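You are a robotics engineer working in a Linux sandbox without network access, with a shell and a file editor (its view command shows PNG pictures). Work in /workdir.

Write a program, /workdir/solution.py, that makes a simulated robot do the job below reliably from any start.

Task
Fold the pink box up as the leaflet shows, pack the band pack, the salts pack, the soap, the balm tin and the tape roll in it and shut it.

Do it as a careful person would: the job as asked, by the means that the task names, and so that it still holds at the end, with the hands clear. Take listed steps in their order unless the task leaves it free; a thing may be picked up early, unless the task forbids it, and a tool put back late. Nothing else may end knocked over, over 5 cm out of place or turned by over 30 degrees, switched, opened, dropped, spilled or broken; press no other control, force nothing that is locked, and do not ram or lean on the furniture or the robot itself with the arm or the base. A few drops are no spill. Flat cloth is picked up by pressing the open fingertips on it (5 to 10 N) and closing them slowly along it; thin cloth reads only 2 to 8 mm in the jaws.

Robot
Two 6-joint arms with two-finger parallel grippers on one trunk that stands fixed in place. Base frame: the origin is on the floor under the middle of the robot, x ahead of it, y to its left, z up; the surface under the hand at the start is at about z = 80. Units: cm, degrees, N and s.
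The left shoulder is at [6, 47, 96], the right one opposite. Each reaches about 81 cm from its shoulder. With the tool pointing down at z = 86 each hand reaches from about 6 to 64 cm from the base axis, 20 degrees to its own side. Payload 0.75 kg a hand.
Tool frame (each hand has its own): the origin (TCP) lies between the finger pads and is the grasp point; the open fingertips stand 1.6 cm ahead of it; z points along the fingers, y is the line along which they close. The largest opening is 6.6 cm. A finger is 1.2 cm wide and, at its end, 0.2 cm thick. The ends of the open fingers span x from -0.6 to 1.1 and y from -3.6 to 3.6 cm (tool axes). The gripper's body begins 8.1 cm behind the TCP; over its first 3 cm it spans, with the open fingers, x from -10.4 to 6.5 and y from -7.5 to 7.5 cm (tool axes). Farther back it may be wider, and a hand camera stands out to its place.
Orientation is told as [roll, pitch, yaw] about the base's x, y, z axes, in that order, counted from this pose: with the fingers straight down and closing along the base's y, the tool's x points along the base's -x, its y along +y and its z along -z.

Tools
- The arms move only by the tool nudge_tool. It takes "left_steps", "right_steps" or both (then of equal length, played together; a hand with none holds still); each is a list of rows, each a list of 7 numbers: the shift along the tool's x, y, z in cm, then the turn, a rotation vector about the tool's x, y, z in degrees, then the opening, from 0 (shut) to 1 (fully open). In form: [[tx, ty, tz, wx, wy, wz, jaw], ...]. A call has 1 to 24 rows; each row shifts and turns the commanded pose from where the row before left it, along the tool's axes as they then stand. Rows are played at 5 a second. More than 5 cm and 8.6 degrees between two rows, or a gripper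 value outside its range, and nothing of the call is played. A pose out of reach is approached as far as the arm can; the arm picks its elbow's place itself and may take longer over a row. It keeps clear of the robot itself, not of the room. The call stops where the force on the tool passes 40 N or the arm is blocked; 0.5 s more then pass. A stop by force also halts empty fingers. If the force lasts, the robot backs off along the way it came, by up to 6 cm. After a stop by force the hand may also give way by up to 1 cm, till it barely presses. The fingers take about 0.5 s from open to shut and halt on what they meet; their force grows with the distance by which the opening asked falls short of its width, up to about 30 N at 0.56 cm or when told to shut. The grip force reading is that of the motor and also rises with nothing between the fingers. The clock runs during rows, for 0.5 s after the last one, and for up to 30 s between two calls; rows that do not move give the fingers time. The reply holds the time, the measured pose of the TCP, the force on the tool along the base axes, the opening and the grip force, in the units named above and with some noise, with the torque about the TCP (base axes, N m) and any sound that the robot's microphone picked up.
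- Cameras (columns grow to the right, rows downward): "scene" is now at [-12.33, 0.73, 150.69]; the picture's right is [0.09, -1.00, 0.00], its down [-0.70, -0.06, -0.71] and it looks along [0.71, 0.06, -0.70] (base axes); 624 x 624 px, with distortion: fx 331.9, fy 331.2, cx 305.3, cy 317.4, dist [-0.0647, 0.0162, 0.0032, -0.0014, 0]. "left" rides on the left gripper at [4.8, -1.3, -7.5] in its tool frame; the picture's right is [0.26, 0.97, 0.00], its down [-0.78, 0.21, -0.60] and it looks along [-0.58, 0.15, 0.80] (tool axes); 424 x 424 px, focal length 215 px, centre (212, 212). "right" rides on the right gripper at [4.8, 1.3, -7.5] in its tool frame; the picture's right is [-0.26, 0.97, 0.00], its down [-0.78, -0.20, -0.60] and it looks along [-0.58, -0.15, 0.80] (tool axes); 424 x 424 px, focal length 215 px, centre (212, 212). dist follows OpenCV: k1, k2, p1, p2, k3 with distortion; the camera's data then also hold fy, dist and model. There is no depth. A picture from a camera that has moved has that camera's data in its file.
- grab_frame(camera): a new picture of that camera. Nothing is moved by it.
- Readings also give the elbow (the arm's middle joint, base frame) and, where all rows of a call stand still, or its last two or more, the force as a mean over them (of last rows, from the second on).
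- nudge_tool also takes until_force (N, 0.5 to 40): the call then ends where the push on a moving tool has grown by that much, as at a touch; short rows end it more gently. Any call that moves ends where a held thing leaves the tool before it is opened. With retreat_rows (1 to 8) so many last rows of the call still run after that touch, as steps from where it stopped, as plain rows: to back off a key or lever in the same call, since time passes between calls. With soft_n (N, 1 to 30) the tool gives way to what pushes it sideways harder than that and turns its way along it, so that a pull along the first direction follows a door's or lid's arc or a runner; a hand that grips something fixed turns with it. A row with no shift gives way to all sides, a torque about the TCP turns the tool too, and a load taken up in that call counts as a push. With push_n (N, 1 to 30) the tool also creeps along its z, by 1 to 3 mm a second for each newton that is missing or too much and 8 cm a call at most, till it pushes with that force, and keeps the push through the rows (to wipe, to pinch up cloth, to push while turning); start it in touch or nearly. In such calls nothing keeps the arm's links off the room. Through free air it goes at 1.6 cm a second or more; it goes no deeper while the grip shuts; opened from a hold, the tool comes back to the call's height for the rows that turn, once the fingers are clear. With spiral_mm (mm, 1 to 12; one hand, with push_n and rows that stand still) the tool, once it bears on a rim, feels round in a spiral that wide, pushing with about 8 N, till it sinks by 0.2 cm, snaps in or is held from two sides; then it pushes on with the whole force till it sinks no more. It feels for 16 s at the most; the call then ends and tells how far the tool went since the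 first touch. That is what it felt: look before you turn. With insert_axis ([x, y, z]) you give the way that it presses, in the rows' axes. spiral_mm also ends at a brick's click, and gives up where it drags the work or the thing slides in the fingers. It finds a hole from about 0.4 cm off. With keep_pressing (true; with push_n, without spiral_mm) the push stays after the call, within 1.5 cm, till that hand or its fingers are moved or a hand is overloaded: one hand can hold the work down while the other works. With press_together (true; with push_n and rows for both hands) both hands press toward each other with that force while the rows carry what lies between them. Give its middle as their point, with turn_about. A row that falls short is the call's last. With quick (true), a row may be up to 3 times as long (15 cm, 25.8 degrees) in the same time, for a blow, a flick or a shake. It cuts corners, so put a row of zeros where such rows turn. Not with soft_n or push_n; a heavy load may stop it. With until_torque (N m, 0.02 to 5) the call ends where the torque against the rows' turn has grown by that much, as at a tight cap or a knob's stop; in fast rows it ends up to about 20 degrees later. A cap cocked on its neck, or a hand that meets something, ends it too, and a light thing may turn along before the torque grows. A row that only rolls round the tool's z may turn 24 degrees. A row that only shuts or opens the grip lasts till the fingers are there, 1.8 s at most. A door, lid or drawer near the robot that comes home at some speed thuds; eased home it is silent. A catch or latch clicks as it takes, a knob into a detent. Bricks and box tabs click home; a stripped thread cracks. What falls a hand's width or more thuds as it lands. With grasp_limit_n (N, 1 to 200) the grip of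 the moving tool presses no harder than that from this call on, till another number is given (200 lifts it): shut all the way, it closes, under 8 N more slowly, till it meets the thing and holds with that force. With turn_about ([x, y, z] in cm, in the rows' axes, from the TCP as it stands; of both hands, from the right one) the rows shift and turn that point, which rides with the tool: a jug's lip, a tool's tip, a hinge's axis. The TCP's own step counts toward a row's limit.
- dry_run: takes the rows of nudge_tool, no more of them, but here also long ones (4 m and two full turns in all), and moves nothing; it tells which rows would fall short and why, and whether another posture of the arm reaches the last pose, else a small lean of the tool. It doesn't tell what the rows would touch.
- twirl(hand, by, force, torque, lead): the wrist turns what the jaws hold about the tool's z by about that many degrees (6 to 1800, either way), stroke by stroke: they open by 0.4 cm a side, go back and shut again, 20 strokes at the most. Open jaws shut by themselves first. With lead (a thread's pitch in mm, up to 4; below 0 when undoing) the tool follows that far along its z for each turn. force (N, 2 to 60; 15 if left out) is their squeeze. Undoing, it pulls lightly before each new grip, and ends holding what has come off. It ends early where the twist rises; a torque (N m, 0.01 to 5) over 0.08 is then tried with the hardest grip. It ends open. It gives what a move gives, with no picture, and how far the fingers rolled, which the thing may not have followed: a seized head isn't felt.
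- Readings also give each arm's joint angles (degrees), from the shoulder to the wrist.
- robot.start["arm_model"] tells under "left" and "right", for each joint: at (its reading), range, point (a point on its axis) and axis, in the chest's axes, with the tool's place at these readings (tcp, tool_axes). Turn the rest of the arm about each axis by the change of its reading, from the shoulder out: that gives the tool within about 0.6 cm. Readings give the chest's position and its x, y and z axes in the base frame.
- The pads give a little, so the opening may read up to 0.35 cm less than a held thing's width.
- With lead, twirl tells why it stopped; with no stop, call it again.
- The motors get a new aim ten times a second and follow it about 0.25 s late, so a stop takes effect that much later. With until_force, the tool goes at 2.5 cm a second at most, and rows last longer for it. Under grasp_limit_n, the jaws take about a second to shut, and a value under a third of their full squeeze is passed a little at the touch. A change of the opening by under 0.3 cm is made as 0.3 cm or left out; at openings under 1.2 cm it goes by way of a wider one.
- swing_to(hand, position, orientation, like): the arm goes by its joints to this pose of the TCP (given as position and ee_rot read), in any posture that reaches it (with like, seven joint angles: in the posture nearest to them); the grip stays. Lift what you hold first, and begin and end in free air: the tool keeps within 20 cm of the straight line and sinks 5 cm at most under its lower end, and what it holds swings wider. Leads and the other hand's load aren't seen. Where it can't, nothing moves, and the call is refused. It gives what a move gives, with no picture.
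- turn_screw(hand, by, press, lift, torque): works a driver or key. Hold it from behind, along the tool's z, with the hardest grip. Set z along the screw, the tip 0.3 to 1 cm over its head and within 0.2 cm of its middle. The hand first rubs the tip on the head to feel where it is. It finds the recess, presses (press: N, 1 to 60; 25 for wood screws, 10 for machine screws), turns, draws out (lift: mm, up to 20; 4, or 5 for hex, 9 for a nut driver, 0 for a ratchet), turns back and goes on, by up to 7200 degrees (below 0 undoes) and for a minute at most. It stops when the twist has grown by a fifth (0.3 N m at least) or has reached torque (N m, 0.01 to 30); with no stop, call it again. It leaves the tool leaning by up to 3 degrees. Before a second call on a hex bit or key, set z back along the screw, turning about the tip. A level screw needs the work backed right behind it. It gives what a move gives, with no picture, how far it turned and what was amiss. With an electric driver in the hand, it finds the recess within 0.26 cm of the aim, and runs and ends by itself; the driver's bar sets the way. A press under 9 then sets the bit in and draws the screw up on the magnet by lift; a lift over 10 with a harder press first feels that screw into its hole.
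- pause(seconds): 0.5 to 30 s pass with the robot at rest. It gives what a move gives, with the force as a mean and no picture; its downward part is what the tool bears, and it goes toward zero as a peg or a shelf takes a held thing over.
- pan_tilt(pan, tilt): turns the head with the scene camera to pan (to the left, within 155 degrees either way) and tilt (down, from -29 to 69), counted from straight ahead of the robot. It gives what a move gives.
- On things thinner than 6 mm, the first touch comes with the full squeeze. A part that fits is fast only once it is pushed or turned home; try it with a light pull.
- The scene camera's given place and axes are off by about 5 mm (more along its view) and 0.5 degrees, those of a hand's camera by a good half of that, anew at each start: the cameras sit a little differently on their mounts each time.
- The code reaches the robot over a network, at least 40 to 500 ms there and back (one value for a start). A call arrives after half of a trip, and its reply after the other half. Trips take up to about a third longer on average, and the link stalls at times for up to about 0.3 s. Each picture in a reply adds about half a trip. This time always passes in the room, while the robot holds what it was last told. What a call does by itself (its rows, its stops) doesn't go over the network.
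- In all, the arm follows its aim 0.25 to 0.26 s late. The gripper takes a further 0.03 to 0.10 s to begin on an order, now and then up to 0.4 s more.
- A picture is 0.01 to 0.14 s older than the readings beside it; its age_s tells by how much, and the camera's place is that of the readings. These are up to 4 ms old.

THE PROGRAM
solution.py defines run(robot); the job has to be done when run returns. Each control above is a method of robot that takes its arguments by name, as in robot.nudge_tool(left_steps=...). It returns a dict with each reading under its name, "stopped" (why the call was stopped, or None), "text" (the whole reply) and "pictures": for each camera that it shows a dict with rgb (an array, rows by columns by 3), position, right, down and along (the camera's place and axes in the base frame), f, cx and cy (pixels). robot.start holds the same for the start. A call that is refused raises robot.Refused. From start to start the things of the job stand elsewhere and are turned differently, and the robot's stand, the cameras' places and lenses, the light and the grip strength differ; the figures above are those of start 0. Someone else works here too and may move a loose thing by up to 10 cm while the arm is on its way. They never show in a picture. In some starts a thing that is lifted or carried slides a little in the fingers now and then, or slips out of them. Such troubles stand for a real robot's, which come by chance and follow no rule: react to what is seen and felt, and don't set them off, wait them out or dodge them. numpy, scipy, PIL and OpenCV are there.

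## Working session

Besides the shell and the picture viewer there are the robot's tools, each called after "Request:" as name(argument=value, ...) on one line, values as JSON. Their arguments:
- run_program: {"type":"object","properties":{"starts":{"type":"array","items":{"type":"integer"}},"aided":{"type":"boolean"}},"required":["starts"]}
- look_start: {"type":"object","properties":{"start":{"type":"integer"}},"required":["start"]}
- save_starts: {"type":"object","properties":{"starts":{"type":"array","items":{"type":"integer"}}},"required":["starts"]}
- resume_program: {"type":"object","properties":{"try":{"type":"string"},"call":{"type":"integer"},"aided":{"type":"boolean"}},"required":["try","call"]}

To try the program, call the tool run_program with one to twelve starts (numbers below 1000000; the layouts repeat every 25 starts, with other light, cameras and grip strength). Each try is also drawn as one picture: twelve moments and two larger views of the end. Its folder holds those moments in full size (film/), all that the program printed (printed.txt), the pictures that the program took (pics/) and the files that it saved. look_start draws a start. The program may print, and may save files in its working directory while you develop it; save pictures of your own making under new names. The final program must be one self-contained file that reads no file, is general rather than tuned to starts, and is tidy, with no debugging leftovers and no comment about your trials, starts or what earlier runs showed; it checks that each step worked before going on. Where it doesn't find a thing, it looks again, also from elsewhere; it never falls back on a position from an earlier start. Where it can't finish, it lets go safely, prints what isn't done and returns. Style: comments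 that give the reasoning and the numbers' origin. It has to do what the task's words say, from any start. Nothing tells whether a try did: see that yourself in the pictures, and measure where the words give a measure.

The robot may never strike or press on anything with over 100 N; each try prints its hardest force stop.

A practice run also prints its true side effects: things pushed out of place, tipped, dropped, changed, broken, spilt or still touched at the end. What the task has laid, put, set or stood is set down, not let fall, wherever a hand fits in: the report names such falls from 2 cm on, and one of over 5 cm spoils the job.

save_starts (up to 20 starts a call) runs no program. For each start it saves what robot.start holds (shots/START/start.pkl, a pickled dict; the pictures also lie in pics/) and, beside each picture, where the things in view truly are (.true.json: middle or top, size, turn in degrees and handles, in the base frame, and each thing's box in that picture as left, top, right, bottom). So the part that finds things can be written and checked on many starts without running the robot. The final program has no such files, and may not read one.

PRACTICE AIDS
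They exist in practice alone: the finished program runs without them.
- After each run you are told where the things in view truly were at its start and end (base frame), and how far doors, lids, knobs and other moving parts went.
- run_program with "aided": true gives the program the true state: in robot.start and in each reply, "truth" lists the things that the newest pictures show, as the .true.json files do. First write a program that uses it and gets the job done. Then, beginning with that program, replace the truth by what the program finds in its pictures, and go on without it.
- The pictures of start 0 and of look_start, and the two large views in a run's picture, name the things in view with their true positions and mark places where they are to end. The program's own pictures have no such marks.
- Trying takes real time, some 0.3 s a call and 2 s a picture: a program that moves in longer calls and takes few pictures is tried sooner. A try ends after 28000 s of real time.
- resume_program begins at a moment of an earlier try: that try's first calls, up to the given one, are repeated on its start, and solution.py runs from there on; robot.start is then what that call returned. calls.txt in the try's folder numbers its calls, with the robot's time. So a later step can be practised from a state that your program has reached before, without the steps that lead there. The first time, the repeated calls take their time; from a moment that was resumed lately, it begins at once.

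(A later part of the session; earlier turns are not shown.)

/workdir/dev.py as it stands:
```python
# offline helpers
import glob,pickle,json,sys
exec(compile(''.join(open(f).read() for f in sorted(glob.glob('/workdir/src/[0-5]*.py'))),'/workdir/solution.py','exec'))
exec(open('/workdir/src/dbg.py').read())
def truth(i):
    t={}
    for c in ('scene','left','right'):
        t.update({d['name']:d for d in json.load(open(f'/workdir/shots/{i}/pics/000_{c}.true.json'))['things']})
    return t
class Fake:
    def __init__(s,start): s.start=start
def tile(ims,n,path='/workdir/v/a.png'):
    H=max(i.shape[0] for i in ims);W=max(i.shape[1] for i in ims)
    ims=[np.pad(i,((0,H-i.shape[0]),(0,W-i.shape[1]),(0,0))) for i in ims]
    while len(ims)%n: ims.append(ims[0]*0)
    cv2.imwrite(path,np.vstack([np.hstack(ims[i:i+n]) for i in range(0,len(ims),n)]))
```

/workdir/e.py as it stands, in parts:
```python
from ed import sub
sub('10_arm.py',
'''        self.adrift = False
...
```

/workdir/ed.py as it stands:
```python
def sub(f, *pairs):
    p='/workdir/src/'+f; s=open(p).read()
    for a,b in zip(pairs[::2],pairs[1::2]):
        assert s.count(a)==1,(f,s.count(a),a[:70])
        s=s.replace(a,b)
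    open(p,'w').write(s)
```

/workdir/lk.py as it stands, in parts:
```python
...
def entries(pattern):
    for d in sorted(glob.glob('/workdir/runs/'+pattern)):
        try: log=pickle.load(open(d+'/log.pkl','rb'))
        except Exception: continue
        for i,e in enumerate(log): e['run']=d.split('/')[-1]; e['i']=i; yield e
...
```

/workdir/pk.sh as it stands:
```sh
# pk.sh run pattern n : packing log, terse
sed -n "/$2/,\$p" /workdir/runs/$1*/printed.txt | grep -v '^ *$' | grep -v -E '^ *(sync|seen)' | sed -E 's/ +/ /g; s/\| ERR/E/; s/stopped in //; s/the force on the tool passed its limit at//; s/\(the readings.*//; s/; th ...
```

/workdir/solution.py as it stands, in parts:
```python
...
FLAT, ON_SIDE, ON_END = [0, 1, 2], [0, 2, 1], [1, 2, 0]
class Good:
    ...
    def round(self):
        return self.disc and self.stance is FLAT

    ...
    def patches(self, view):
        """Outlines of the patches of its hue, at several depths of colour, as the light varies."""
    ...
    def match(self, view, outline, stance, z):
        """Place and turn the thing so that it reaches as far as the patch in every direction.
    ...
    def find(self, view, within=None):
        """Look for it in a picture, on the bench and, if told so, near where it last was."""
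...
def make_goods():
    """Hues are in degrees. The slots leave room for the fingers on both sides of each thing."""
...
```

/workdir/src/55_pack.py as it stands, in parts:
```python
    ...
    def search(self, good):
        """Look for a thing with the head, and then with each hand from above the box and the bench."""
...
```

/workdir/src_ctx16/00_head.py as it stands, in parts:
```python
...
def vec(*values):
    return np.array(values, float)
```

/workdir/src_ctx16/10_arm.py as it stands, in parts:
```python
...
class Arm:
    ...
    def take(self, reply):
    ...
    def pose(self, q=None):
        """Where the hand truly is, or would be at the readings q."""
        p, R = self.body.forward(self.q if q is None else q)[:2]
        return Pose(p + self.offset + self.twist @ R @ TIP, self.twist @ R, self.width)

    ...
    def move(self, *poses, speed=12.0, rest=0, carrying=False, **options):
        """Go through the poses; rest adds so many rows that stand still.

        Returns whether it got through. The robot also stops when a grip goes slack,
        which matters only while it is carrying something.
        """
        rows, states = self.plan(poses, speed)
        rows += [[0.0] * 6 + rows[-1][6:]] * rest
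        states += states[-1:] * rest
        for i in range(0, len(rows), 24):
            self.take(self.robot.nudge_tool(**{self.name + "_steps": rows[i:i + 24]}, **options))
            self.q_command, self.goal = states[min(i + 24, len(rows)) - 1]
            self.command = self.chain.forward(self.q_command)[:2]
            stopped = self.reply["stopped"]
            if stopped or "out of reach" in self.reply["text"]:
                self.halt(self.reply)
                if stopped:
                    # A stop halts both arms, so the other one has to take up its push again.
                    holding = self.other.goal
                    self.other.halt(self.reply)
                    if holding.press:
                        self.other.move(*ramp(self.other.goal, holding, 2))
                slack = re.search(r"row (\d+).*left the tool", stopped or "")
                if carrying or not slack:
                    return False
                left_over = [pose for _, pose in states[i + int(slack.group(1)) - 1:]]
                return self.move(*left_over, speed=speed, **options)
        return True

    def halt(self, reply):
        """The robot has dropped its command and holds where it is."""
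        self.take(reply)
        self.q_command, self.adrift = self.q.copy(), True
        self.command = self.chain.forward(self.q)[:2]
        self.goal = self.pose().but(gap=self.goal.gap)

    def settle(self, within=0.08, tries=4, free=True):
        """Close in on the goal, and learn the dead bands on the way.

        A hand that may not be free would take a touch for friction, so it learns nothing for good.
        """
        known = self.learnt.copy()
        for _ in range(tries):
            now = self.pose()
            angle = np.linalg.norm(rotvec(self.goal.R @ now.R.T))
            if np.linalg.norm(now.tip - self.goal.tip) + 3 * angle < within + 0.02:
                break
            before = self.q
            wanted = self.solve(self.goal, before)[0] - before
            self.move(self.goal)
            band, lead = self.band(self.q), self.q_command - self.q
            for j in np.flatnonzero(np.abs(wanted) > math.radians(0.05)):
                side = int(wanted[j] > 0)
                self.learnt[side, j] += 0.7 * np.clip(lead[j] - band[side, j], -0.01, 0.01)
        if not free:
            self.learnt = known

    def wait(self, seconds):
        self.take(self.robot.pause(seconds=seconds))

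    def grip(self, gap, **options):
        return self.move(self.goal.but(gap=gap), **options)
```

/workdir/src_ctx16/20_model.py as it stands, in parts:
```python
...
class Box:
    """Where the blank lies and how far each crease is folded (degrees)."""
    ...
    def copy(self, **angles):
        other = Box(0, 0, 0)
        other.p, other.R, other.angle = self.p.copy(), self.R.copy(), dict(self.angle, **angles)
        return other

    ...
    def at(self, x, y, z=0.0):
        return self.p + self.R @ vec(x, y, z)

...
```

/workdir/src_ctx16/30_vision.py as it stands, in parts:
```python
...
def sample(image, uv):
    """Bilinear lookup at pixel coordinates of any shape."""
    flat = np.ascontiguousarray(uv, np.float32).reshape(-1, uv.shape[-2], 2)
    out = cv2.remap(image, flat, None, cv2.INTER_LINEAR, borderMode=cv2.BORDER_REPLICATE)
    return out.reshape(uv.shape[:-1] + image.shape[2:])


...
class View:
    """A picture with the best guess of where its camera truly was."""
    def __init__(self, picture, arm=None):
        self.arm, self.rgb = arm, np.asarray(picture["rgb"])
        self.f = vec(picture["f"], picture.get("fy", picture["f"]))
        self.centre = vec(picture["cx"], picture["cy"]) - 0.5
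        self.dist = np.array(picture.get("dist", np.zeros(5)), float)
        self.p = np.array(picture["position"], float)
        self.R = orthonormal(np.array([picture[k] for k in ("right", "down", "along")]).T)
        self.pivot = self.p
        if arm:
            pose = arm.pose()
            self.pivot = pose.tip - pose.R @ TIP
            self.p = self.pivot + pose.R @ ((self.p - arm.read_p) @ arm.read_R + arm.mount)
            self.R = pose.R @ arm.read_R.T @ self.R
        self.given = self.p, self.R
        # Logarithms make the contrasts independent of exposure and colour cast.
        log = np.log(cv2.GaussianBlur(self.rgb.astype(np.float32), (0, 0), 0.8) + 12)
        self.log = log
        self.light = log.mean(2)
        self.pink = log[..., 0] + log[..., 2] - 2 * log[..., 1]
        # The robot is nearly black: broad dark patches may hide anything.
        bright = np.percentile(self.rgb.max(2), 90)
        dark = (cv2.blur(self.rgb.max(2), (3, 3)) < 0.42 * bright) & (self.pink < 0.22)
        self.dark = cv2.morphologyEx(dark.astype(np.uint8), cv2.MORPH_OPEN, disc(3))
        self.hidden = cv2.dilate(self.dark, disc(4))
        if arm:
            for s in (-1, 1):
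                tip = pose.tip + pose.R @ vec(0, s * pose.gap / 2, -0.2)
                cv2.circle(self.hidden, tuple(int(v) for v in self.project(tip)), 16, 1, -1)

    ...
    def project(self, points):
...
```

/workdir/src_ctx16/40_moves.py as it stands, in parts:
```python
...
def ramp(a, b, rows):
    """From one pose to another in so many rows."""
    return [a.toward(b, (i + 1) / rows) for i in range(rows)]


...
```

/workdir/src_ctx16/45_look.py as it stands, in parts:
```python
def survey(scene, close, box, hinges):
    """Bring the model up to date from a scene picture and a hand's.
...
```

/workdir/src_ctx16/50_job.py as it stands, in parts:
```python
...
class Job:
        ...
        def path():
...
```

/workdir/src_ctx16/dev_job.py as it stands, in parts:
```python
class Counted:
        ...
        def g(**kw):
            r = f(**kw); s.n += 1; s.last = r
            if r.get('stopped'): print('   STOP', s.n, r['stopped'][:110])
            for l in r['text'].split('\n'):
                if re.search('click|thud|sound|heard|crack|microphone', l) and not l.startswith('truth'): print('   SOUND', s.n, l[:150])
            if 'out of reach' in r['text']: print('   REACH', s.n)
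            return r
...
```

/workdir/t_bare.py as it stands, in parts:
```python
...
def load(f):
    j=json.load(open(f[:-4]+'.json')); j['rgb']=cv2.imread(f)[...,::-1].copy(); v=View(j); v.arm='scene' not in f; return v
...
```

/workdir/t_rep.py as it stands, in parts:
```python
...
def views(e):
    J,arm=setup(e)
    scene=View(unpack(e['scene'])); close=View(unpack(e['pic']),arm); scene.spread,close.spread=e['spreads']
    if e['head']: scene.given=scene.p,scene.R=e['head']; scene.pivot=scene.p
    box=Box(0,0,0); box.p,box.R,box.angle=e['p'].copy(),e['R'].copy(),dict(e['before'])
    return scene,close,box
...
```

```bash
cd /workdir && sed -n 118,140p src/30_vision.py; sed -n 226,251p src/30_vision.py; grep -n "found\|quality" src/30_vision.py; cat > t_exp.py <<'E'
exec(open('dev.py').read())
import os
R={}
for f in sorted(glob.glob('runs/0[89]*/log.pkl')):
    s=int(f.split('start')[1].split('/')[0])
    if s in R: continue
    L=pickle.load(open(f,'rb'))
    if not L or L[0]['n']>20 or not L[0]['tb']: continue
    l=L[0]; row=[]
    for k in ('scene','pic'):
        v=View(dict(l[k],rgb=cv2.imdecode(l[k]['rgb'],1))); b=Box(*l['tb'][0][:2],l['tb'][1])
        P=np.array([b.at(x,y,.3) for x in range(-9,4,2) for y in range(-6,24,3)]); Q=np.array([b.at(x,y,0) for x in (-17.5,) for y in range(-6,24,2)]+[b.at(x,y,0) for y in (-20.5,34.5) for x in range(-8,9,2)])
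        c,d=(np.median(sample(v.pink,v.project(A))) for A in (P,Q))
        row+=[round(float(c-d),2),round(float(c),2),np.median(sample(v.rgb,v.project(P)),0).astype(int).tolist()]
    R[s]=row
for s,r in sorted(R.items(),key=lambda x:x[1][0])[:7]: print(s,r)
print(len(R),np.median([r[0] for r in R.values()]),sorted(r[3] for r in R.values())[:6])
E
python3 t_exp.py
```

```text
def find_blank(view, box, yaws):
    """The box in a scene picture: its outline, as folded so far, is slid and turned over the pink."""
    cell = 0.5
    xs, ys = np.arange(-10, 110, cell), np.arange(-50, 100, cell)
    pink, seen = view.from_above(view.pink, xs, ys, TABLE)
    seen &= view.from_above(view.dark, xs, ys, TABLE)[0] == 0
    # The card reads about 0.35 and the bench about -0.15.
    vote = (np.clip((pink - 0.1) / 0.15, -1, 1) * seen).astype(np.float32)
    best, box = (-np.inf,), box.copy()
    for yaw in yaws:
        shape, box.R = np.zeros((145, 145), np.uint8), turn(Z, yaw)
        for name, (R, t) in box.frames().items():
            rays = PANELS[name].outline @ R[:, :2].T + t - view.p
            corners = (view.p + rays * (TABLE - view.p[2]) / rays[:, 2:] - box.p)[:, :2] / cell + 72
            cv2.fillPoly(shape, [np.round(corners * 16).astype(np.int32)], 1, shift=4)
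        template = 2.0 * shape - cv2.dilate(shape, disc(5))
        _, score, _, (i, j) = cv2.minMaxLoc(
            cv2.matchTemplate(vote, template.astype(np.float32), cv2.TM_CCORR))
        best = max(best, (score / np.abs(template).sum(), xs[i + 72], ys[j + 72], yaw))
    return box.moved(*best[1:])


# ---------------------------------------------------------------- fitting the model
    def response(self, offsets):
        """How much the picture looks like each edge (0 to 1), at offsets across it."""
        view = self.view
        uv = self.uv[:, None] + offsets[None, :, None] * self.normal[:, None]
        n, t = self.normal[:, None], self.along[:, None]

        def strip(image, across):
            return sum(sample(image, uv + across * n + k * t) for k in (-2.0, 0.0, 2.0)) / 3

        # A cut edge has card on its inner side and something else, or other light, beyond.
        pink_in, pink_out = strip(view.pink, -1.3), strip(view.pink, 1.3)
        step = strip(view.light, -1.1) - strip(view.light, 1.1)
        value = np.maximum(pink_in - pink_out, 0) / 0.25 + np.abs(step) / 0.12
        value *= np.clip((strip(view.pink, -2.5) - 0.05) / 0.15, 0, 1)
        # A crease is a faint dark band about half a centimetre wide.
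        half = np.clip(0.42 * self.scale, 2, 9)[:, None, None]
        band = (strip(view.light, -half) + strip(view.light, half)) / 2 - strip(view.light, 0)
        fold = np.maximum(band, 0) / 0.03 * (np.minimum(pink_in, pink_out) > 0.15)
        value[self.crease] = fold[self.crease]
        if self.fluted.any():
            f = self.fluted
            lines = np.array([[sample(view.light, uv[f] + across * n[f] + k * t[f])
                               for k in np.arange(-7.5, 8, 2.5)] for across in (-1.5, 0.0, 1.5)])
            value[f] = np.maximum(np.abs(np.diff(lines, 2, axis=1)).mean((0, 1)) - 0.02, 0) / 0.04
        known = view.inside(uv) & (sample(view.hidden, uv) == 0)
        return value / (1 + value) * known, known
264:    with box.found, the share of each panel's edges in view that was found, and
327:    box.found = {name: (int(good[owner == k].sum()), int((owner == k).sum()))
329:    box.quality = float(good.mean()) if len(good) else 0.0
332:        view.found, view.shown = int(good[source == k].sum()), int((source == k).sum())
339:    """How well the pictures bear out the edges of some panels: found ones count for, missing ones against."""
408 [0.27, 0.12, [255, 225, 226], 0.37, 0.32, [237, 161, 158]]
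215 [0.32, 0.33, [215, 157, 164], 0.35, 0.34, [203, 148, 157]]
213 [0.32, 0.26, [252, 187, 184], 0.31, 0.28, [219, 158, 154]]
202 [0.34, 0.27, [254, 186, 181], 0.31, 0.3, [235, 171, 170]]
315 [0.34, 0.34, [232, 167, 173], 0.37, 0.33, [207, 154, 163]]
117 [0.35, 0.3, [253, 197, 210], 0.34, 0.3, [228, 179, 191]]
419 [0.37, 0.27, [254, 197, 205], 0.39, 0.33, [231, 172, 180]]
60 0.41 [0.0, 0.04, 0.16, 0.23, 0.26, 0.28]
```

```bash
cd /workdir && cat t_rep.py | head -30; python3 - <<'E'
from ed import sub
sub('30_vision.py', """        # The robot is nearly black""", """        # Overexposure washes colours out: the card's red lies 0.28 above its green only where white leaves room for that.
        self.pink *= 0.28 / np.clip(math.log(255 + 12) - log[..., 1], 0.1, 0.28)
        # The robot is nearly black""")
E
sed -n '/^def stroke_path/,/^def front_profile/p' src/40_moves.py
```

```text
# replay looks of a new-format log; the model before each look is the logged one
from lk import *
def views(e):
    J,arm=setup(e)
    scene=View(unpack(e['scene'])); close=View(unpack(e['pic']),arm); scene.spread,close.spread=e['spreads']
    if e['head']: scene.given=scene.p,scene.R=e['head']; scene.pivot=scene.p
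    box=Box(0,0,0); box.p,box.R,box.angle=e['p'].copy(),e['R'].copy(),dict(e['before'])
    return scene,close,box
def crop(scene,box,k=2):
    im=draw(scene,box,k); u=(np.clip(scene.project(box.at(0,4,3)).astype(int),120,624-120))*k
    return im[u[1]-240:u[1]+240,u[0]-240:u[0]+240]
if __name__=='__main__':
    ims=[]
    for e in entries(sys.argv[1]):
        if str(e['n']) in sys.argv[2:]:
            scene,close,box=views(e); box=survey(scene,close,box,e['hinges'])
            print(e['n'],e['tb'],box.p,box.yaw,scene.found,scene.shown,close.found,close.shown,brief(e['known']),'|',brief({h:box.angle[h]-a for h,a in e['known'].items()},5))
            ims+=[crop(scene,box),draw(close,box,480/424,str(e['n']))]
    tile(ims,4 if len(ims)>2 else 2)
def stroke_path(length, inset, start, end, tilt, steepest, sliding=False):
    """Fold angle, tilt and opening of the hand, step by step, from start to end.

    The inner fingertip holds the card down and the outer finger has the panel's edge.
    While the panel is within 45 degrees of the closing line, the pad's friction (about
    0.85) locks the edge on the finger, and only tilting the hand carries it up. After
    that the edge slides, and closing the jaws does the rest. Past the steepest tilt
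    the gripper's body would near the bench, so a flat panel takes several strokes.
    """
    def edge(angle):
        return vec(inset, CARD / 2 - tip_height(tilt)) + length * heading(angle)

    depth = edge(start) @ heading(tilt + 90)        # of the edge, up the finger
    steps = []
    for angle in np.append(np.arange(start, end - 3, 7.0), end):
        e = edge(angle)
        if not sliding:
            tilt = bearing(e) - math.degrees(math.asin(depth / np.linalg.norm(e)))
            sliding = angle - tilt > 45
            if tilt > steepest:
                break
        if sliding:
            # The edge stays a centimetre up the finger: a push low on the panel would shove the box.
            tilt = max(tilt, min(bearing(e) - 14, angle - 46, 45.0))
        if angle - tilt <= 90:
            gap = e @ heading(tilt) + CARD / 2 * sin(angle - tilt)
        elif e @ heading(tilt) > 0.1:
            # The fingertip has taken over from the finger's face and pushes on the panel.
            gap = (e @ heading(angle - 90) + CARD / 2) / sin(angle - tilt)
        else:
            break                                   # the edge has met the inner finger
        steps.append((angle, tilt, gap, sliding))
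    return steps


def spring_back(angle):
    """Where a crease comes to rest after being bent so far; it keeps more if held."""
    return max(0.0, 0.55 * (angle - 13))


def front_profile(wall, inner, reach):
```

```bash
cd /workdir && for f in runs/09[236]*/printed.txt; do echo -n "$(echo $f | cut -c15-17): "; sed -n '1,/saved side+/p' $f | grep -E "^ +stroke|^look.*side.=|saved side-" | python3 -c "
import sys,re
o=[];p=None
for l in sys.stdin:
    if 'saved' in l: o.append('||');continue
    if 'stroke' in l:
        a=re.search(r'stroke (\d+)>(\d+).* w([\d.]+)/([\d.]+)',l); m=re.search(r'side.=(\d+)',l)
        p=(a.group(1),m and m.group(1)) if int(a.group(2))>120 else None
    elif p: o.append('%s>%s:%s'%(*p,re.search(r'side.=(-?\d+)',l).group(1))); p=None
print(*o[:9])"; done
```

```text
111: 57>137:82 82>149:89 || 47>140:85 85>148:89
203: 50>133:79 79>148:87 || 55>141:84 84>152:90
204: 53>131:76 76>147:85 85>151:89 || 48>146:87
205: 53>141:82 82>152:88 || 49>146:86
206: 54>138:81 81>150:88 || 49>143:86
207: 50>138:81 81>152:89 || 47>144:85 85>154:91
208: 50>138:80 80>151:88 || 58>141:83 83>151:90
209: 50>135:77 77>150:88 || 54>139:82 82>153:91
213: 57>145:85 85>149:89 || 55>143:83 83>155:92
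214: 29>137:82 82>147:87 || 28>141:82 82>151:90
218: 51>145:84 84>151:88 || 56>142:84 85>152:90
221: 54>138:82 82>149:88 || 49>139:82 82>150:91
200: 52>133:77 77>149:88 || 33>134:80 80>151:91
201: 55>145:86 86>149:88 || 56>145:88
207: 47>132:77 77>151:88 || 51>144:84 84>156:90
208: 51>136:80 80>148:86 86>150:88 || 50>142:84 84>153:91
211: 54>139:82 82>149:88 || 48>138:83 83>150:91
217: 51>141:83 83>152:90 || 53>139:82 82>151:90
219: 56>136:80 80>150:88 || 41>143:85 85>152:91
223: 51>138:80 80>148:86 || 54>138:82 82>153:91
224: 48>134:79 79>150:87 || 53>139:82 82>152:90
302: 28>135:80 80>149:87 || 54>142:83
310: 52>138:81 81>154:90 || 49>145:92
315: 50>136:78 78>147:86 || 53>141:84 84>153:91
401: 53>137:76 76>153:90 || 50>145:90
402: 58>144:83 83>152:89 || 50>144:85 85>152:91
403: 56>129:75 75>147:87 || 56>147:88
405: 54>139:80 80>150:88 || 41>142:83 83>154:93
408: 
411: 55>142:84 84>152:90 || 49>133:79 79>152:91
412: 53>128:77 77>122:77 77>118:77 78>119:77 76>118:77 76>117:77 76>122:77 75>126:77 77>131:77
416: 52>142:83 83>153:90 || 48>146:84 84>154:91
419: 51>135:78 78>151:88 || 40>140:83 83>153:90
420: 52>142:83 83>153:89 || 40>139:82 82>154:91
422: 50>137:79 79>154:91 || 53>142:84 84>153:92
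424: 62>147:86 || 32>141:85 85>154:93
```

```bash
cd /workdir && python3 - <<'E'
import pickle,numpy as np
np.set_printoptions(precision=1,suppress=True)
for r,a,b in (('096_start412',53,59),('096_start412',74,80),('096_start412',118,124),('096_start403',0,0)):
    M=pickle.load(open('runs/%s/moves.pkl'%r,'rb'))
    if not a:
        import re
        n=[int(x) for x in re.findall(r'look (\d+) .*side-=7\d',open('runs/%s/printed.txt'%r).read())][0]; a,b=n+1,n+7
    print(r)
    for m in M:
        if a<=m['n']<=b: print(' ',m['n'],m['by'],'P%.0f'%m['press'],m['err'],np.array(m['F']).round(0),np.degrees(m['qc']-m['q']),np.degrees(m['learnt'][:,1:3]).ravel())
E
grep -E "stroke 7|stroke 5" runs/096_start412/printed.txt | head -4 | cut -c1-90;  grep -hE "stroke 7" runs/096_start4{03,01,19}/printed.txt | grep side- | cut -c1-90
```

```text
096_start412
  53 stroke P0 [-0.5 -0.2  1.8] [-6.  6.  0.] [-0.3  3.4  0.1 -1.1 -2.5  0.5] [ 0.   0.1 -0.  -0.1]
  54 settle P0 [-0.2 -0.2  1.7] [ 0. -0.  4.] [-0.   3.3  0.9 -1.6 -2.6  1.4] [ 0.   0.1 -0.  -0.1]
  55 settle P0 [-0.3 -0.1  1.2] [-3.  3.  2.] [ 0.1  3.1  0.9 -1.5 -2.5  1.2] [0.  0.1 0.4 0.2]
  56 stroke P12 [-0.7  0.1  0.9] [ 1. -2.  4.] [-0.   3.4  0.8 -1.5 -2.5  1. ] [ 0.   0.1 -0.  -0.1]
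  57 stroke P12 [-0.1 -0.1  0.4] [-12.   8.   4.] [-0.6  2.6  0.  -1.4 -1.7 -0.3] [ 0.   0.1 -0.  -0.1]
  59 stroke P4 [-0.2 -0.3  1.3] [10. -8. -3.] [-0.   0.1  1.5 -1.2 -2.8  0.5] [ 0.   0.1 -0.  -0.1]
096_start412
  74 stroke P0 [-0.7 -0.3  1.8] [-6.  5.  2.] [-0.4  3.4 -0.2 -0.7 -2.6 -0.3] [ 0.   0.1 -0.  -0.1]
  75 settle P0 [-0.4 -0.2  1.7] [-1.  1.  5.] [-0.1  3.2  0.8 -1.3 -3.2  0.3] [ 0.   0.1 -0.  -0.1]
  76 settle P0 [-0.4 -0.2  1.4] [ 1. -1.  4.] [ 0.   3.2  0.9 -1.2 -2.9  0.6] [0.  0.1 0.4 0.2]
  77 stroke P12 [-0.9  0.3  0.6] [ 1. -1.  5.] [-0.2  3.3  0.5 -1.2 -2.6  0. ] [ 0.   0.1 -0.  -0.1]
  78 stroke P12 [-0.2  0.   0.4] [-12.   6.   5.] [-0.6  2.5  0.2 -1.8 -2.  -0.3] [ 0.   0.1 -0.  -0.1]
  80 stroke P4 [-0.3 -0.1  1.1] [11. -6. -4.] [ 0.1 -0.2  1.5 -1.2 -3.  -0.1] [ 0.   0.1 -0.  -0.1]
096_start412
  118 stroke P0 [-0.5 -0.3  1.5] [-8.  4.  2.] [-0.3  2.9 -0.3 -0.9 -2.1 -0.3] [ 0.   0.  -0.  -0.1]
  119 settle P0 [-0.4 -0.4  1.5] [ 1. -1.  3.] [-0.3  2.8  0.7 -0.9 -2.6 -0.4] [ 0.   0.  -0.  -0.1]
  120 settle P0 [-0.5 -0.2  1.1] [ 0. -0.  4.] [-0.3  2.7  1.  -0.7 -3.1 -0.6] [0.  0.  0.4 0.2]
  121 stroke P12 [-1.1  0.3  0.3] [ 2. -1.  6.] [-0.2  3.1  0.5 -0.9 -2.8 -0.4] [ 0.   0.  -0.  -0.1]
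  122 stroke P12 [-0.3  0.   0.3] [-14.   6.   8.] [-0.6  2.6 -0.  -2.3 -1.8 -0.4] [ 0.   0.  -0.  -0.1]
  124 stroke P4 [-0.6 -0.1  1.1] [12. -5. -4.] [ 0.1  0.2  0.5 -1.5 -2.5 -0.4] [ 0.   0.  -0.  -0.1]
096_start403
  141 stroke P0 [-0.  -0.1 -0.1] [-8.  1.  3.] [-0.   1.2 -0.7 -0.   0.2  0.1] [-0.1  0.1 -0.  -0.2]
  142 stroke P12 [-0.1 -0.  -0.1] [ 0.  0. 20.] [-0.   1.8  0.8  0.1 -0.4 -0.3] [-0.1  0.1 -0.  -0.2]
  143 stroke P9 [-0.1  0.   0.1] [-15.   3.  19.] [ 0.   1.9 -0.4 -0.3 -1.2  0.2] [-0.1  0.1 -0.  -0.2]
  145 stroke P4 [ 0.4  0.  -0. ] [11. -3. -2.] [ 0.4 -0.8  0.6 -0.3 -0.1  0.4] [-0.1  0.1 -0.  -0.2]
  146 stroke P0 [0.3 0.1 0.1] [ 9. -3. -2.] [ 0.5 -1.2  0.7 -0.3 -0.4  0.4] [-0.1  0.1 -0.  -0.2]
   stroke 53>144 press 14/12 err [0.  0.1 0.1] w1.2/1.0 gf 0.0 F [ 4 -2  5] [38.9, 14.9] s
   stroke 77>150 press 14/12 err [ 0.  -0.1  0.4] w2.1/2.3 gf 0.6 F [-8  4  5] [42.3, 14.1
   stroke 77>150 press 14/12 err [-0.2  0.   0.3] w2.2/2.3 gf 0.5 F [-6  3  4] [46.1, 13.6
   stroke 78>150 press 14/12 err [-0.4  0.2 -0.1] w2.3/2.3 gf 0.3 F [-8  4  5] [50.1, 13.3
   stroke 75>150 press 11/9 err [-0. -0.  0.] w2.2/2.2 gf 5.3 F [-13   3  16] [47.9, 35.5]
   stroke 76>150 press 14/12 err [-0.   0.  -0.2] w2.1/2.3 gf 1.6 F [-13   3  19] [48.6, 2
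   stroke 78>150 press 14/12 err [ 0.1 -0.1 -0. ] w2.2/2.3 gf 2.2 F [-8  3 19] [47.0, 24.6
   stroke 79>163 press 13/11 err [ 0.2 -0.  -0. ] w0.8/1.0 gf 14.3 F [-5  0 20] [47.2, 21.
```

```bash
cd /workdir && python3 - <<'E'
from ed import sub
sub('10_arm.py', """                self.halt(self.reply)
                if stopped:
                    # A stop halts both arms, so the other one has to take up its push again.
                    holding = self.other.goal
                    self.other.halt(self.reply)
                    if holding.press:
                        self.other.move(*ramp(self.other.goal, holding, 2))
                slack""", """                self.fell_short()
                slack""",
"""    def halt(self, reply):
""", """    def fell_short(self):
        self.halt(self.reply)
        if self.reply["stopped"]:
            # A stop halts both arms, so the other one has to take up its push again.
            holding = self.other.goal
            self.other.halt(self.reply)
            if holding.press:
                self.other.move(*ramp(self.other.goal, holding, 2))

    def halt(self, reply):
""",
"""        self.take(self.robot.pause(seconds=seconds))
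""", """        self.take(self.robot.pause(seconds=seconds))
        if self.reply["stopped"]:
            self.fell_short()
""",
"""        if not free:
            self.learnt = known
""", """        if not free:
            self.learnt = known
        # Friction does not explain a hand that stays this far off.
        self.adrift |= np.linalg.norm(self.pose().tip - self.goal.tip) > 1.0
""")
E
cat > t_exp2.py <<'E'
from t_rep import *
from multiprocessing import Pool
def one(e):
    scene,close,box=views(e); box=survey(scene,close,box,e['hinges'])
    return scene.found/scene.shown, close.found/max(1,close.shown), np.linalg.norm(box.p[:2]-e['tb'][0][:2]) if e['tb'] else 0, max([abs(box.angle[h]-a) for h,a in e['known'].items() if h in e['hinges']]+[0])
for r in sys.argv[1:]:
    A=np.array(Pool(2).map(one,list(entries(r))[::1 if '408' in r else 3])); print(r,len(A),'mean',A.mean(0),'min',A.min(0)[:2],'max',A.max(0)[2:])
E
head -12 lk.py | cut -c1-160; time python3 t_exp2.py 096_start408 096_start419 088_start117; cp src/30_vision.py /tmp/v.py; cp src_ctx16/30_vision.py src/; python3 t_exp2.py 096_start408 096_start419 088_start117; cp /tmp/v.py src/30_vision.py
```

```text
exec(open('/workdir/dev.py').read())
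def unpack(p): return dict(p, rgb=cv2.imdecode(p['rgb'],1))
_J={}
def entries(pattern):
    for d in sorted(glob.glob('/workdir/runs/'+pattern)):
        try: log=pickle.load(open(d+'/log.pkl','rb'))
        except Exception: continue
        for i,e in enumerate(log): e['run']=d.split('/')[-1]; e['i']=i; yield e
def setup(e):
    if not _J: _J[0]=Job(Fake(pickle.load(open('/workdir/shots/0/start.pkl','rb'))))
    J=_J[0]; arm=getattr(J,e['arm']); arm.take(e['reply']); arm.twist,arm.offset,arm.mount=e['cal']
    return J,arm
096_start408 4 mean [0.87 0.95 0.1  0.  ] min [0.85 0.94] max [0.1 0. ]
096_start419 31 mean [0.91 0.86 0.16 1.22] min [0.81 0.65] max [0.41 5.52]
088_start117 33 mean [0.88 0.75 0.8  7.23] min [0.6  0.05] max [ 1.48 41.8 ]
096_start408 4 mean [0.5  0.95 0.05 0.  ] min [0.49 0.94] max [0.07 0.  ]
096_start419 31 mean [0.9  0.87 0.15 1.11] min [0.8  0.65] max [0.34 5.  ]
088_start117 33 mean [0.88 0.75 0.77 6.89] min [0.73 0.05] max [ 0.95 41.69]
real	0m19.137s
user	0m32.876s
sys	0m0.457s
```

```bash
cd /workdir && sed -i 's/(found|check|packed)/(found|check|packed|side|shoved)/; s/| cut -c1-130/| sed -E "s\/ (top|inner)=-?[0-9]+\/\/g; s\/([0-9]\\.[0-9])[0-9]\/\\1\/g" | cut -c1-110/' pk.sh; sh pk.sh 096_start424 'TEST DROP salts' 400 | grep -v "check\|^look" | head -22; echo; sh pk.sh 096_start405 'TEST DROP soap' 400 | grep -v "check\|^look" | head -24; echo; sh pk.sh 096_start416 'TEST DROP balm' 400 | grep -v "check\|^look" | head -22
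```

```text
Trying to pack the goods: TEST DROP salts pack at [-4.3 -9. 7.5].
Trying to pack the goods: the salts pack is nowhere to be seen.
Trying to pack the goods: the salts pack is nowhere to be seen.
Trying to pack the goods: the salts pack is nowhere to be seen.
Trying to pack the goods: the salts pack is nowhere to be seen.
Trying to pack the goods: the salts pack is nowhere to be seen.
Trying to pack the goods: the salts pack is nowhere to be seen.
FAILED packed
snap ([40.6, 22.4, 80.1], 0.0, 0) side-=90 wing-=100 side+=90 wing+=96

Trying to pack the goods: TEST DROP soap at [ 0.5 -4.3 7.5].
 found True soap [43.9 21.5 80.0] -13 m0.0 [40.0, 22.0]
 side 167 lean 0 room 2.0 [40.0, 22.0]
 around err [0.2 0.1 0. ] w5.4/5.4 gf 0.1 [40.0, 22.0]
 gripped err [ 0.2 -0. 0.2] w3.6/0.0 gf 6.2 [40.0, 22.0]
 down err [-0. 0.1 -0.1] w3.6/0.0 gf 5.9 [40.0, 22.0]
 packed True [3.8 3.0 0.0] [40.0, 22.0]
 found True balm tin [ 40.4 -14.4 80.2] 1 m0.0 [40.0, 22.0] 
 side -137 lean 10 room 2.0 [40.0, 22.0] 
 around err [-0. -0.2 -0.2] w6.4/6.2 gf 0.0 [40.0, 22.0] 
 gripped err [0.3 0.3 0.4] w4.3/0.0 gf 7.1 [40.0, 22.0] 
 down err [ 0.1 -0.1 0.3] w4.3/0.0 gf 8.5 [40.0, 22.0]
 found True balm tin [35.8 6.1 80.2] 2 m0.0 [40.0, 22.0]
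 side 127 lean 0 room 2.0 [40.0, 22.0]
 around err [ 0. -0.1 0.1] w6.3/6.2 gf 0.1 [40.0, 22.0]
 gripped err [-0.1 0.4 -0.8] w4.3/0.0 gf 8.7 [40.0, 22.0]
Trying to pack the goods: TEST DROP balm tin at [-1.7 -9.3 7.5].
 found True balm tin [37.2 4.3 80.2] -4 m0.0 [40.0, 22.0]
 found True balm tin [37.3 4.4 80.2] 0 m0.0 [40.0, 22.0]
 side 126 lean 0 room 2.0 [40.0, 22.0]
 around err [-0.2 0.1 -0.1] w6.2/6.2 gf 0.1 [40.0, 22.0]
 gripped err [-0.1 0.3 -0.7] w4.3/0.0 gf 8.6 [40.0, 22.0]
 down err [-0.2 0.1 -0.5] w4.3/0.0 gf 7.9 [40.0, 22.0]
 packed True [ 0.9 -2.6 0.2] [40.0, 22.0]

Trying to pack the goods: TEST DROP balm tin at [-0. -4.8 7.5].
 found True balm tin [40.4 17.1 80.2] -4 m0.0 [40.6, 22.2]
 side 109 lean 0 room 0.8 [40.6, 22.2]
 shoved [ 1. 1.5 -0. ] [40.6, 22.2]
 found True balm tin [41.5 18.7 80.3] -1 m0.0 [40.6, 22.2]
 side 127 lean 0 room 2.0 [40.6, 22.2]
 around err [0.2 0.1 0.2] w6.3/6.2 gf 0.1 [40.6, 21.9]
 gripped err [-0.2 -0.1 -0.3] w4.3/0.0 gf 6.3 [40.6, 21.9]
 down err [-0. -0.1 -0.3] w4.3/0.0 gf 6.0 [40.6, 21.9]
 packed True [ 0.9 -3.0 0.2] [40.6, 21.7]
 found True tape roll [ 36.2 -14.4 80.5] -2 m0.0 [40.6, 21.7]
 side 117 lean 30 room 2.0 [40.6, 21.7]
 around err [ 0.1 -0. 0.1] w6.6/6.4 gf 0.1 [40.6, 21.7]
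 gripped err [ 0.1 0. -0.8] w4.6/0.0 gf 9.0 [40.6, 21.7]
 down err [-0.1 0.2 -0.5] w4.6/0.0 gf 8.9 [40.6, 21.7]
 packed True [ 6.7 -2.8 0.1] [40.7, 21.3]
== saved packed call 797 t 1412.0
 flap held err [ 0.3 -0.2 0.1] w2.1/0.0 gf 0.0 [40.7, 21.4]
 back up err [ 0.2 -0.1 -0.2] w0.2/0.0 gf 14.3 [40.9, 21.4] lid=10
 over 50 err [ 0. -0.2 0.1] w6.6/6.6 gf 0.1 [40.8, 21.4]
 over 72 err [-0. -0.1 0.1] w6.6/6.6 gf 0.6 [40.8, 21.4] lid=6
 over 92 err [0.1 0. 0.4] w6.6/6.6 gf 0.0 [40.8, 21.4] lid=8
```

```bash
cd /workdir && for f in runs/09[36]*/printed.txt runs/088_start{111,222}/printed.txt runs/092_start2{08,18}/printed.txt; do python3 - $f <<'E'
import sys,re
L=open(sys.argv[1]).read().split('\n'); o=[]
for i,l in enumerate(L):
    m=re.search(r'TEST DROP (\w+).* at \[ *(\S+) +(\S+)',l) or re.search(r'the (\w+).* (slipped) (out)',l)
    if m:
        w='?'
        for k in L[i+1:]:
            n=re.search(r'found (?:True )?%s[^\[]*\[ *(\S+) +(\S+).*\] \[(\S+), (\S+)\]'%m.group(1),k)
            if n: y=float(n.group(2))-float(n.group(4)); w='%.0f'%y+'*IN*'*(y>-7.5); break
        o.append('%s %s>%s'%(m.group(1),m.group(3),w))
print(sys.argv[1][5:17],' | '.join(o))
E
done; ls runs/096_start416 | tr '\n' ' '
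```

```text
093_start200 salts -16.2>-16 | soap -2.4>-4*IN* | goods out>?
093_start201 salts -17.>-18 | tape -13.1>-18
093_start207 band -12.1>-12 | tape -15.2>-20
093_start208 band -11.5>-12 | soap -10.1>-11
093_start211 balm -8.2>?
093_start217 soap -8.3>-13 | balm -12.5>-14
093_start219 band -12.5>-12 | soap -5.2>-5*IN*
093_start223 goods out>? | balm -8.2>-16 | tape -12.4>-14
093_start224 band -1.4>-2*IN* | balm -7.9>-13
093_start302 band -11.2>-12
093_start310 balm -18.8>-20 | tape -10.6>-11
093_start315 band -1.5>-1*IN* | soap -7.9>-15
096_start401 soap -10.8>-12 | balm -10.3>-11 | tape -9.>-11
096_start402 salts -15.>-15 | soap -12.3>-13 | tape -24.5>-32
096_start403 salts -10.5>-12 | soap -9.>-12 | balm -23.6>-24 | goods out>?
096_start405 band -15.>-15 | soap -4.3>-0*IN* | balm -9.3>-18
096_start408 
096_start411 soap -4.3>-2*IN* | balm -11.5>-13 | tape -28.9>-32
096_start412 
096_start416 band -11.8>-13 | salts -9.7>-27 | balm -4.8>-5*IN*
096_start419 salts -10.2>-12 | soap -10.6>-10 | balm -11.4>-12 | goods out>?
096_start420 salts -10.5>-12 | soap -11.6>-11 | tape -18.4>-19
096_start422 band -12.5>-12 | soap -3.8>-4*IN* | tape -8.7>-11
096_start424 salts -9.>?
088_start111 goods out>?
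088_start222 goods out>?
092_start208 goods out>? | goods out>?
092_start218 goods out>?
calls.txt film film.png log.pkl moves.pkl pics printed.txt sheet.png solution.py state_be+.pkl state_be-.pkl state_ears+.pkl state_ears-.pkl state_flap.pkl state_front.pkl state_inner.pkl state_packed.pkl state_roll.pkl state_shut.pkl state_side+.pkl state_side-.pkl state_wing+.pkl state_wing-.pkl 
```

```bash
cd /workdir && sh pk.sh 096_start401 'TEST DROP tape' 400 | grep -v "^look" | head -36; sh pk.sh 096_start401 'TEST DROP soap' 400 | grep "packed [TF]" | head -3; python3 - <<'E'
import cv2,numpy as np
a=cv2.imread('/workdir/runs/096_start424/sheet.png'); b=cv2.imread('/workdir/runs/096_start401/sheet.png')
t=lambda s,i:s[i//4*424:i//4*424+424,i%4*424:i%4*424+424]
cv2.imwrite('/workdir/v/a.png',cv2.resize(np.vstack([np.hstack([t(a,i) for i in (3,5,6,11)]),np.hstack([t(b,i) for i in (7,8,10,11)])]),None,fx=.75,fy=.75,interpolation=cv2.INTER_AREA))
E
```

```text
Trying to pack the goods: TEST DROP tape roll at [ 3.1 -9. 7.5].
 check True [-3.5 3.0 -0.2 ] 0.1 [40.4, 22.1]
 check True [-5.4 -2.7 0.3] 0.0 [40.4, 22.1]
 check True [ 4.3 3.3 -0.1] 0.1 [40.4, 22.1]
 check True [ 1.0 -2.6 0.2] 0.0 [40.4, 22.1]
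 check False False 0.0 [40.4, 22.1]
 found True tape roll [43.6 11.0 79.9] 3 m0.1 EDGE [40.4, 22.1]
 side 183 lean 0 room 1.2 [40.4, 22.1]
 around err [-0.1 -0.1 -0.1] w3.6/3.7 gf 0.0 [40.4, 22.1]
 gripped err [0.1 0.1 0.2] w2.5/0.0 gf 8.9 [40.4, 22.1]
 laid flat err [ 0.1 0. -0. ] w4.8/4.9 gf 0.1 [39.9, 27.0]
 found True tape roll [44.1 9.2 80.3] -7 m0.0 [39.9, 27.0]
 side 136 lean 0 room 2.0 [39.9, 27.0]
 around err [ 0. 0. -0.2] w6.6/6.4 gf 0.0 [39.9, 27.0]
 gripped err [ 0.1 -0.1 0.1] w4.7/0.0 gf 5.3 [39.9, 27.0]
 down err [ 0.1 -0.1 0.3] w4.7/0.0 gf 5.1 [39.9, 27.0]
 packed True [7.0 3.3 0.9] [39.9, 27.0]
 found True salts pack [35.1 24.7 79.9] 2 m0.1 [39.9, 27.0]
 found True balm tin [41.5 24.6 80.2] 1 m0.0 [39.9, 27.0]
 check True [-3.5 3. -0.1] 0.1 [39.7, 23.0]
 check True [-5.4 -2.7 0.2] 0.0 [39.7, 23.0]
 check False False 0.1 [39.7, 23.0]
 check True [ 1.2 -2.4 0.2] 0.0 [39.7, 23.0]
 check False [7.6 4.0 0.6] 0.1 [39.7, 23.0]
Trying to pack the goods: the soap is nowhere to be seen.
 check True [-3.5 3.0 -0.2] 0.1 [39.7, 23.0]
 check True [-5.4 -2.7 0.2] 0.0 [39.7, 23.0]
 check False False 0.1 [39.7, 23.0]
 check True [ 1.2 -2.4 0.2] 0.0 [39.7, 23.0]
 check False [7.6 4.0 0.6] 0.1 [39.7, 23.0]
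 found False soap [42.3 26.0 80.1] -69 m0.3 EDGE [39.7, 23.0]
Trying to pack the goods: the soap is nowhere to be seen.
 check True [-3.6 3.0 -0.1] 0.1 [39.7, 23.0]
 check True [-5.4 -2.7 0.2] 0.0 [39.7, 23.0]
 check False False EDGE 0.3 [39.7, 23.0]
 check True [ 1.1 -2.4 0.2] 0.0 [39.7, 23.0]
 packed True [4. 3.1 0.1] [40.4, 22.0]
 packed True [ 0.9 -2.6 0.3 ] [40.4, 22.1]
 packed True [7.0 3.3 0.9] [39.9, 27.0]
```

View /workdir/v/a.png

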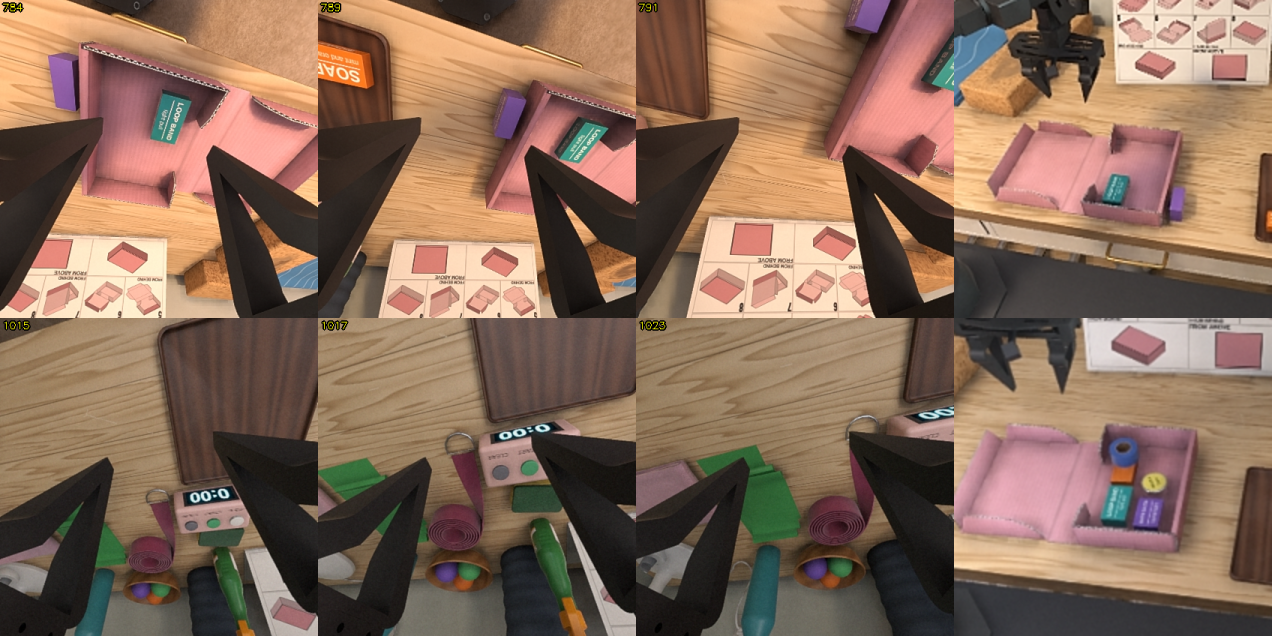

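```bash
cd /workdir && python3 - <<'E'
exec(open('dev.py').read())
import os
def load(f):
    j=json.load(open(f[:-4]+'.json')); j['rgb']=cv2.imread(f)[...,::-1].copy(); v=View(j); v.arm='scene' not in f; return v
F=sorted(glob.glob('runs/096_start424/pics/*.png'))[-14:-5]
for f in F:
    v=load(f); g=make_goods()[1]; g.handled=True
    P=list(g.patches(v)); uv=v.project(vec(34.2,11.9,83)).astype(int)
    h=cv2.cvtColor(cv2.GaussianBlur(v.rgb.astype(np.float32),(0,0),1.5),cv2.COLOR_RGB2HSV)
    print(os.path.basename(f),len(P),[round(float(min([g.match(v,o,s,80.3)[0] for o in P]+[9])),2) for s in (FLAT,ON_SIDE,ON_END)],g.find(v),g.stance,g.p)
E
sh pk.sh 096_start424 'TEST DROP salts' 12
```

```text
798_right.png 3 [9.0, 9.0, 9.0] False [0, 1, 2] None
807_scene.png 9 [0.61, 0.39, 0.29] False [0, 1, 2] None
808_left.png 3 [0.56, 0.41, 0.47] False [0, 1, 2] None
809_left.png 3 [0.56, 0.41, 0.47] False [0, 1, 2] None
811_scene.png 9 [0.67, 0.47, 0.36] False [0, 1, 2] None
813_left.png 3 [0.58, 0.46, 0.51] False [0, 1, 2] None
815_left.png 0 [9.0, 9.0, 9.0] False [0, 1, 2] None
818_left.png 3 [0.43, 0.25, 0.37] False [0, 1, 2] None
820_left.png 3 [1.66, 1.39, 1.26] False [0, 1, 2] None
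Trying to pack the goods: TEST DROP salts pack at [-4.3 -9. 7.5].
look 614 l s224/256 h180/198 box [40.6 21.8] -0.1 ([ 0. -0.6]) E
 check True [-4.4 3.2 -0.4 ] 0.2 [40.6, 22.4]
 check False False 0.0 [40.6, 22.4]
 check False [ -6.6 -31.7 0.2] 0.1 [40.6, 22.4]
 check False [ 4.2 -41.6 0.3 ] 0.0 [40.6, 22.4]
 check False [ -4. -41.7 0.2 ] 0.1 [40.6, 22.4]
Trying to pack the goods: the salts pack is nowhere to be seen.
look 647 l s220/255 h185/198 box [40.6 21.8] -0.2 ([ 0. -0.6]) E
 check True [-4.4 3.2 -0.3] 0.2 [40.6, 22.4]
 check False False 0.0 [40.6, 22.4]
 check False [ -6.6 -31.7 0.2] 0.1 [40.6, 22.4]
```

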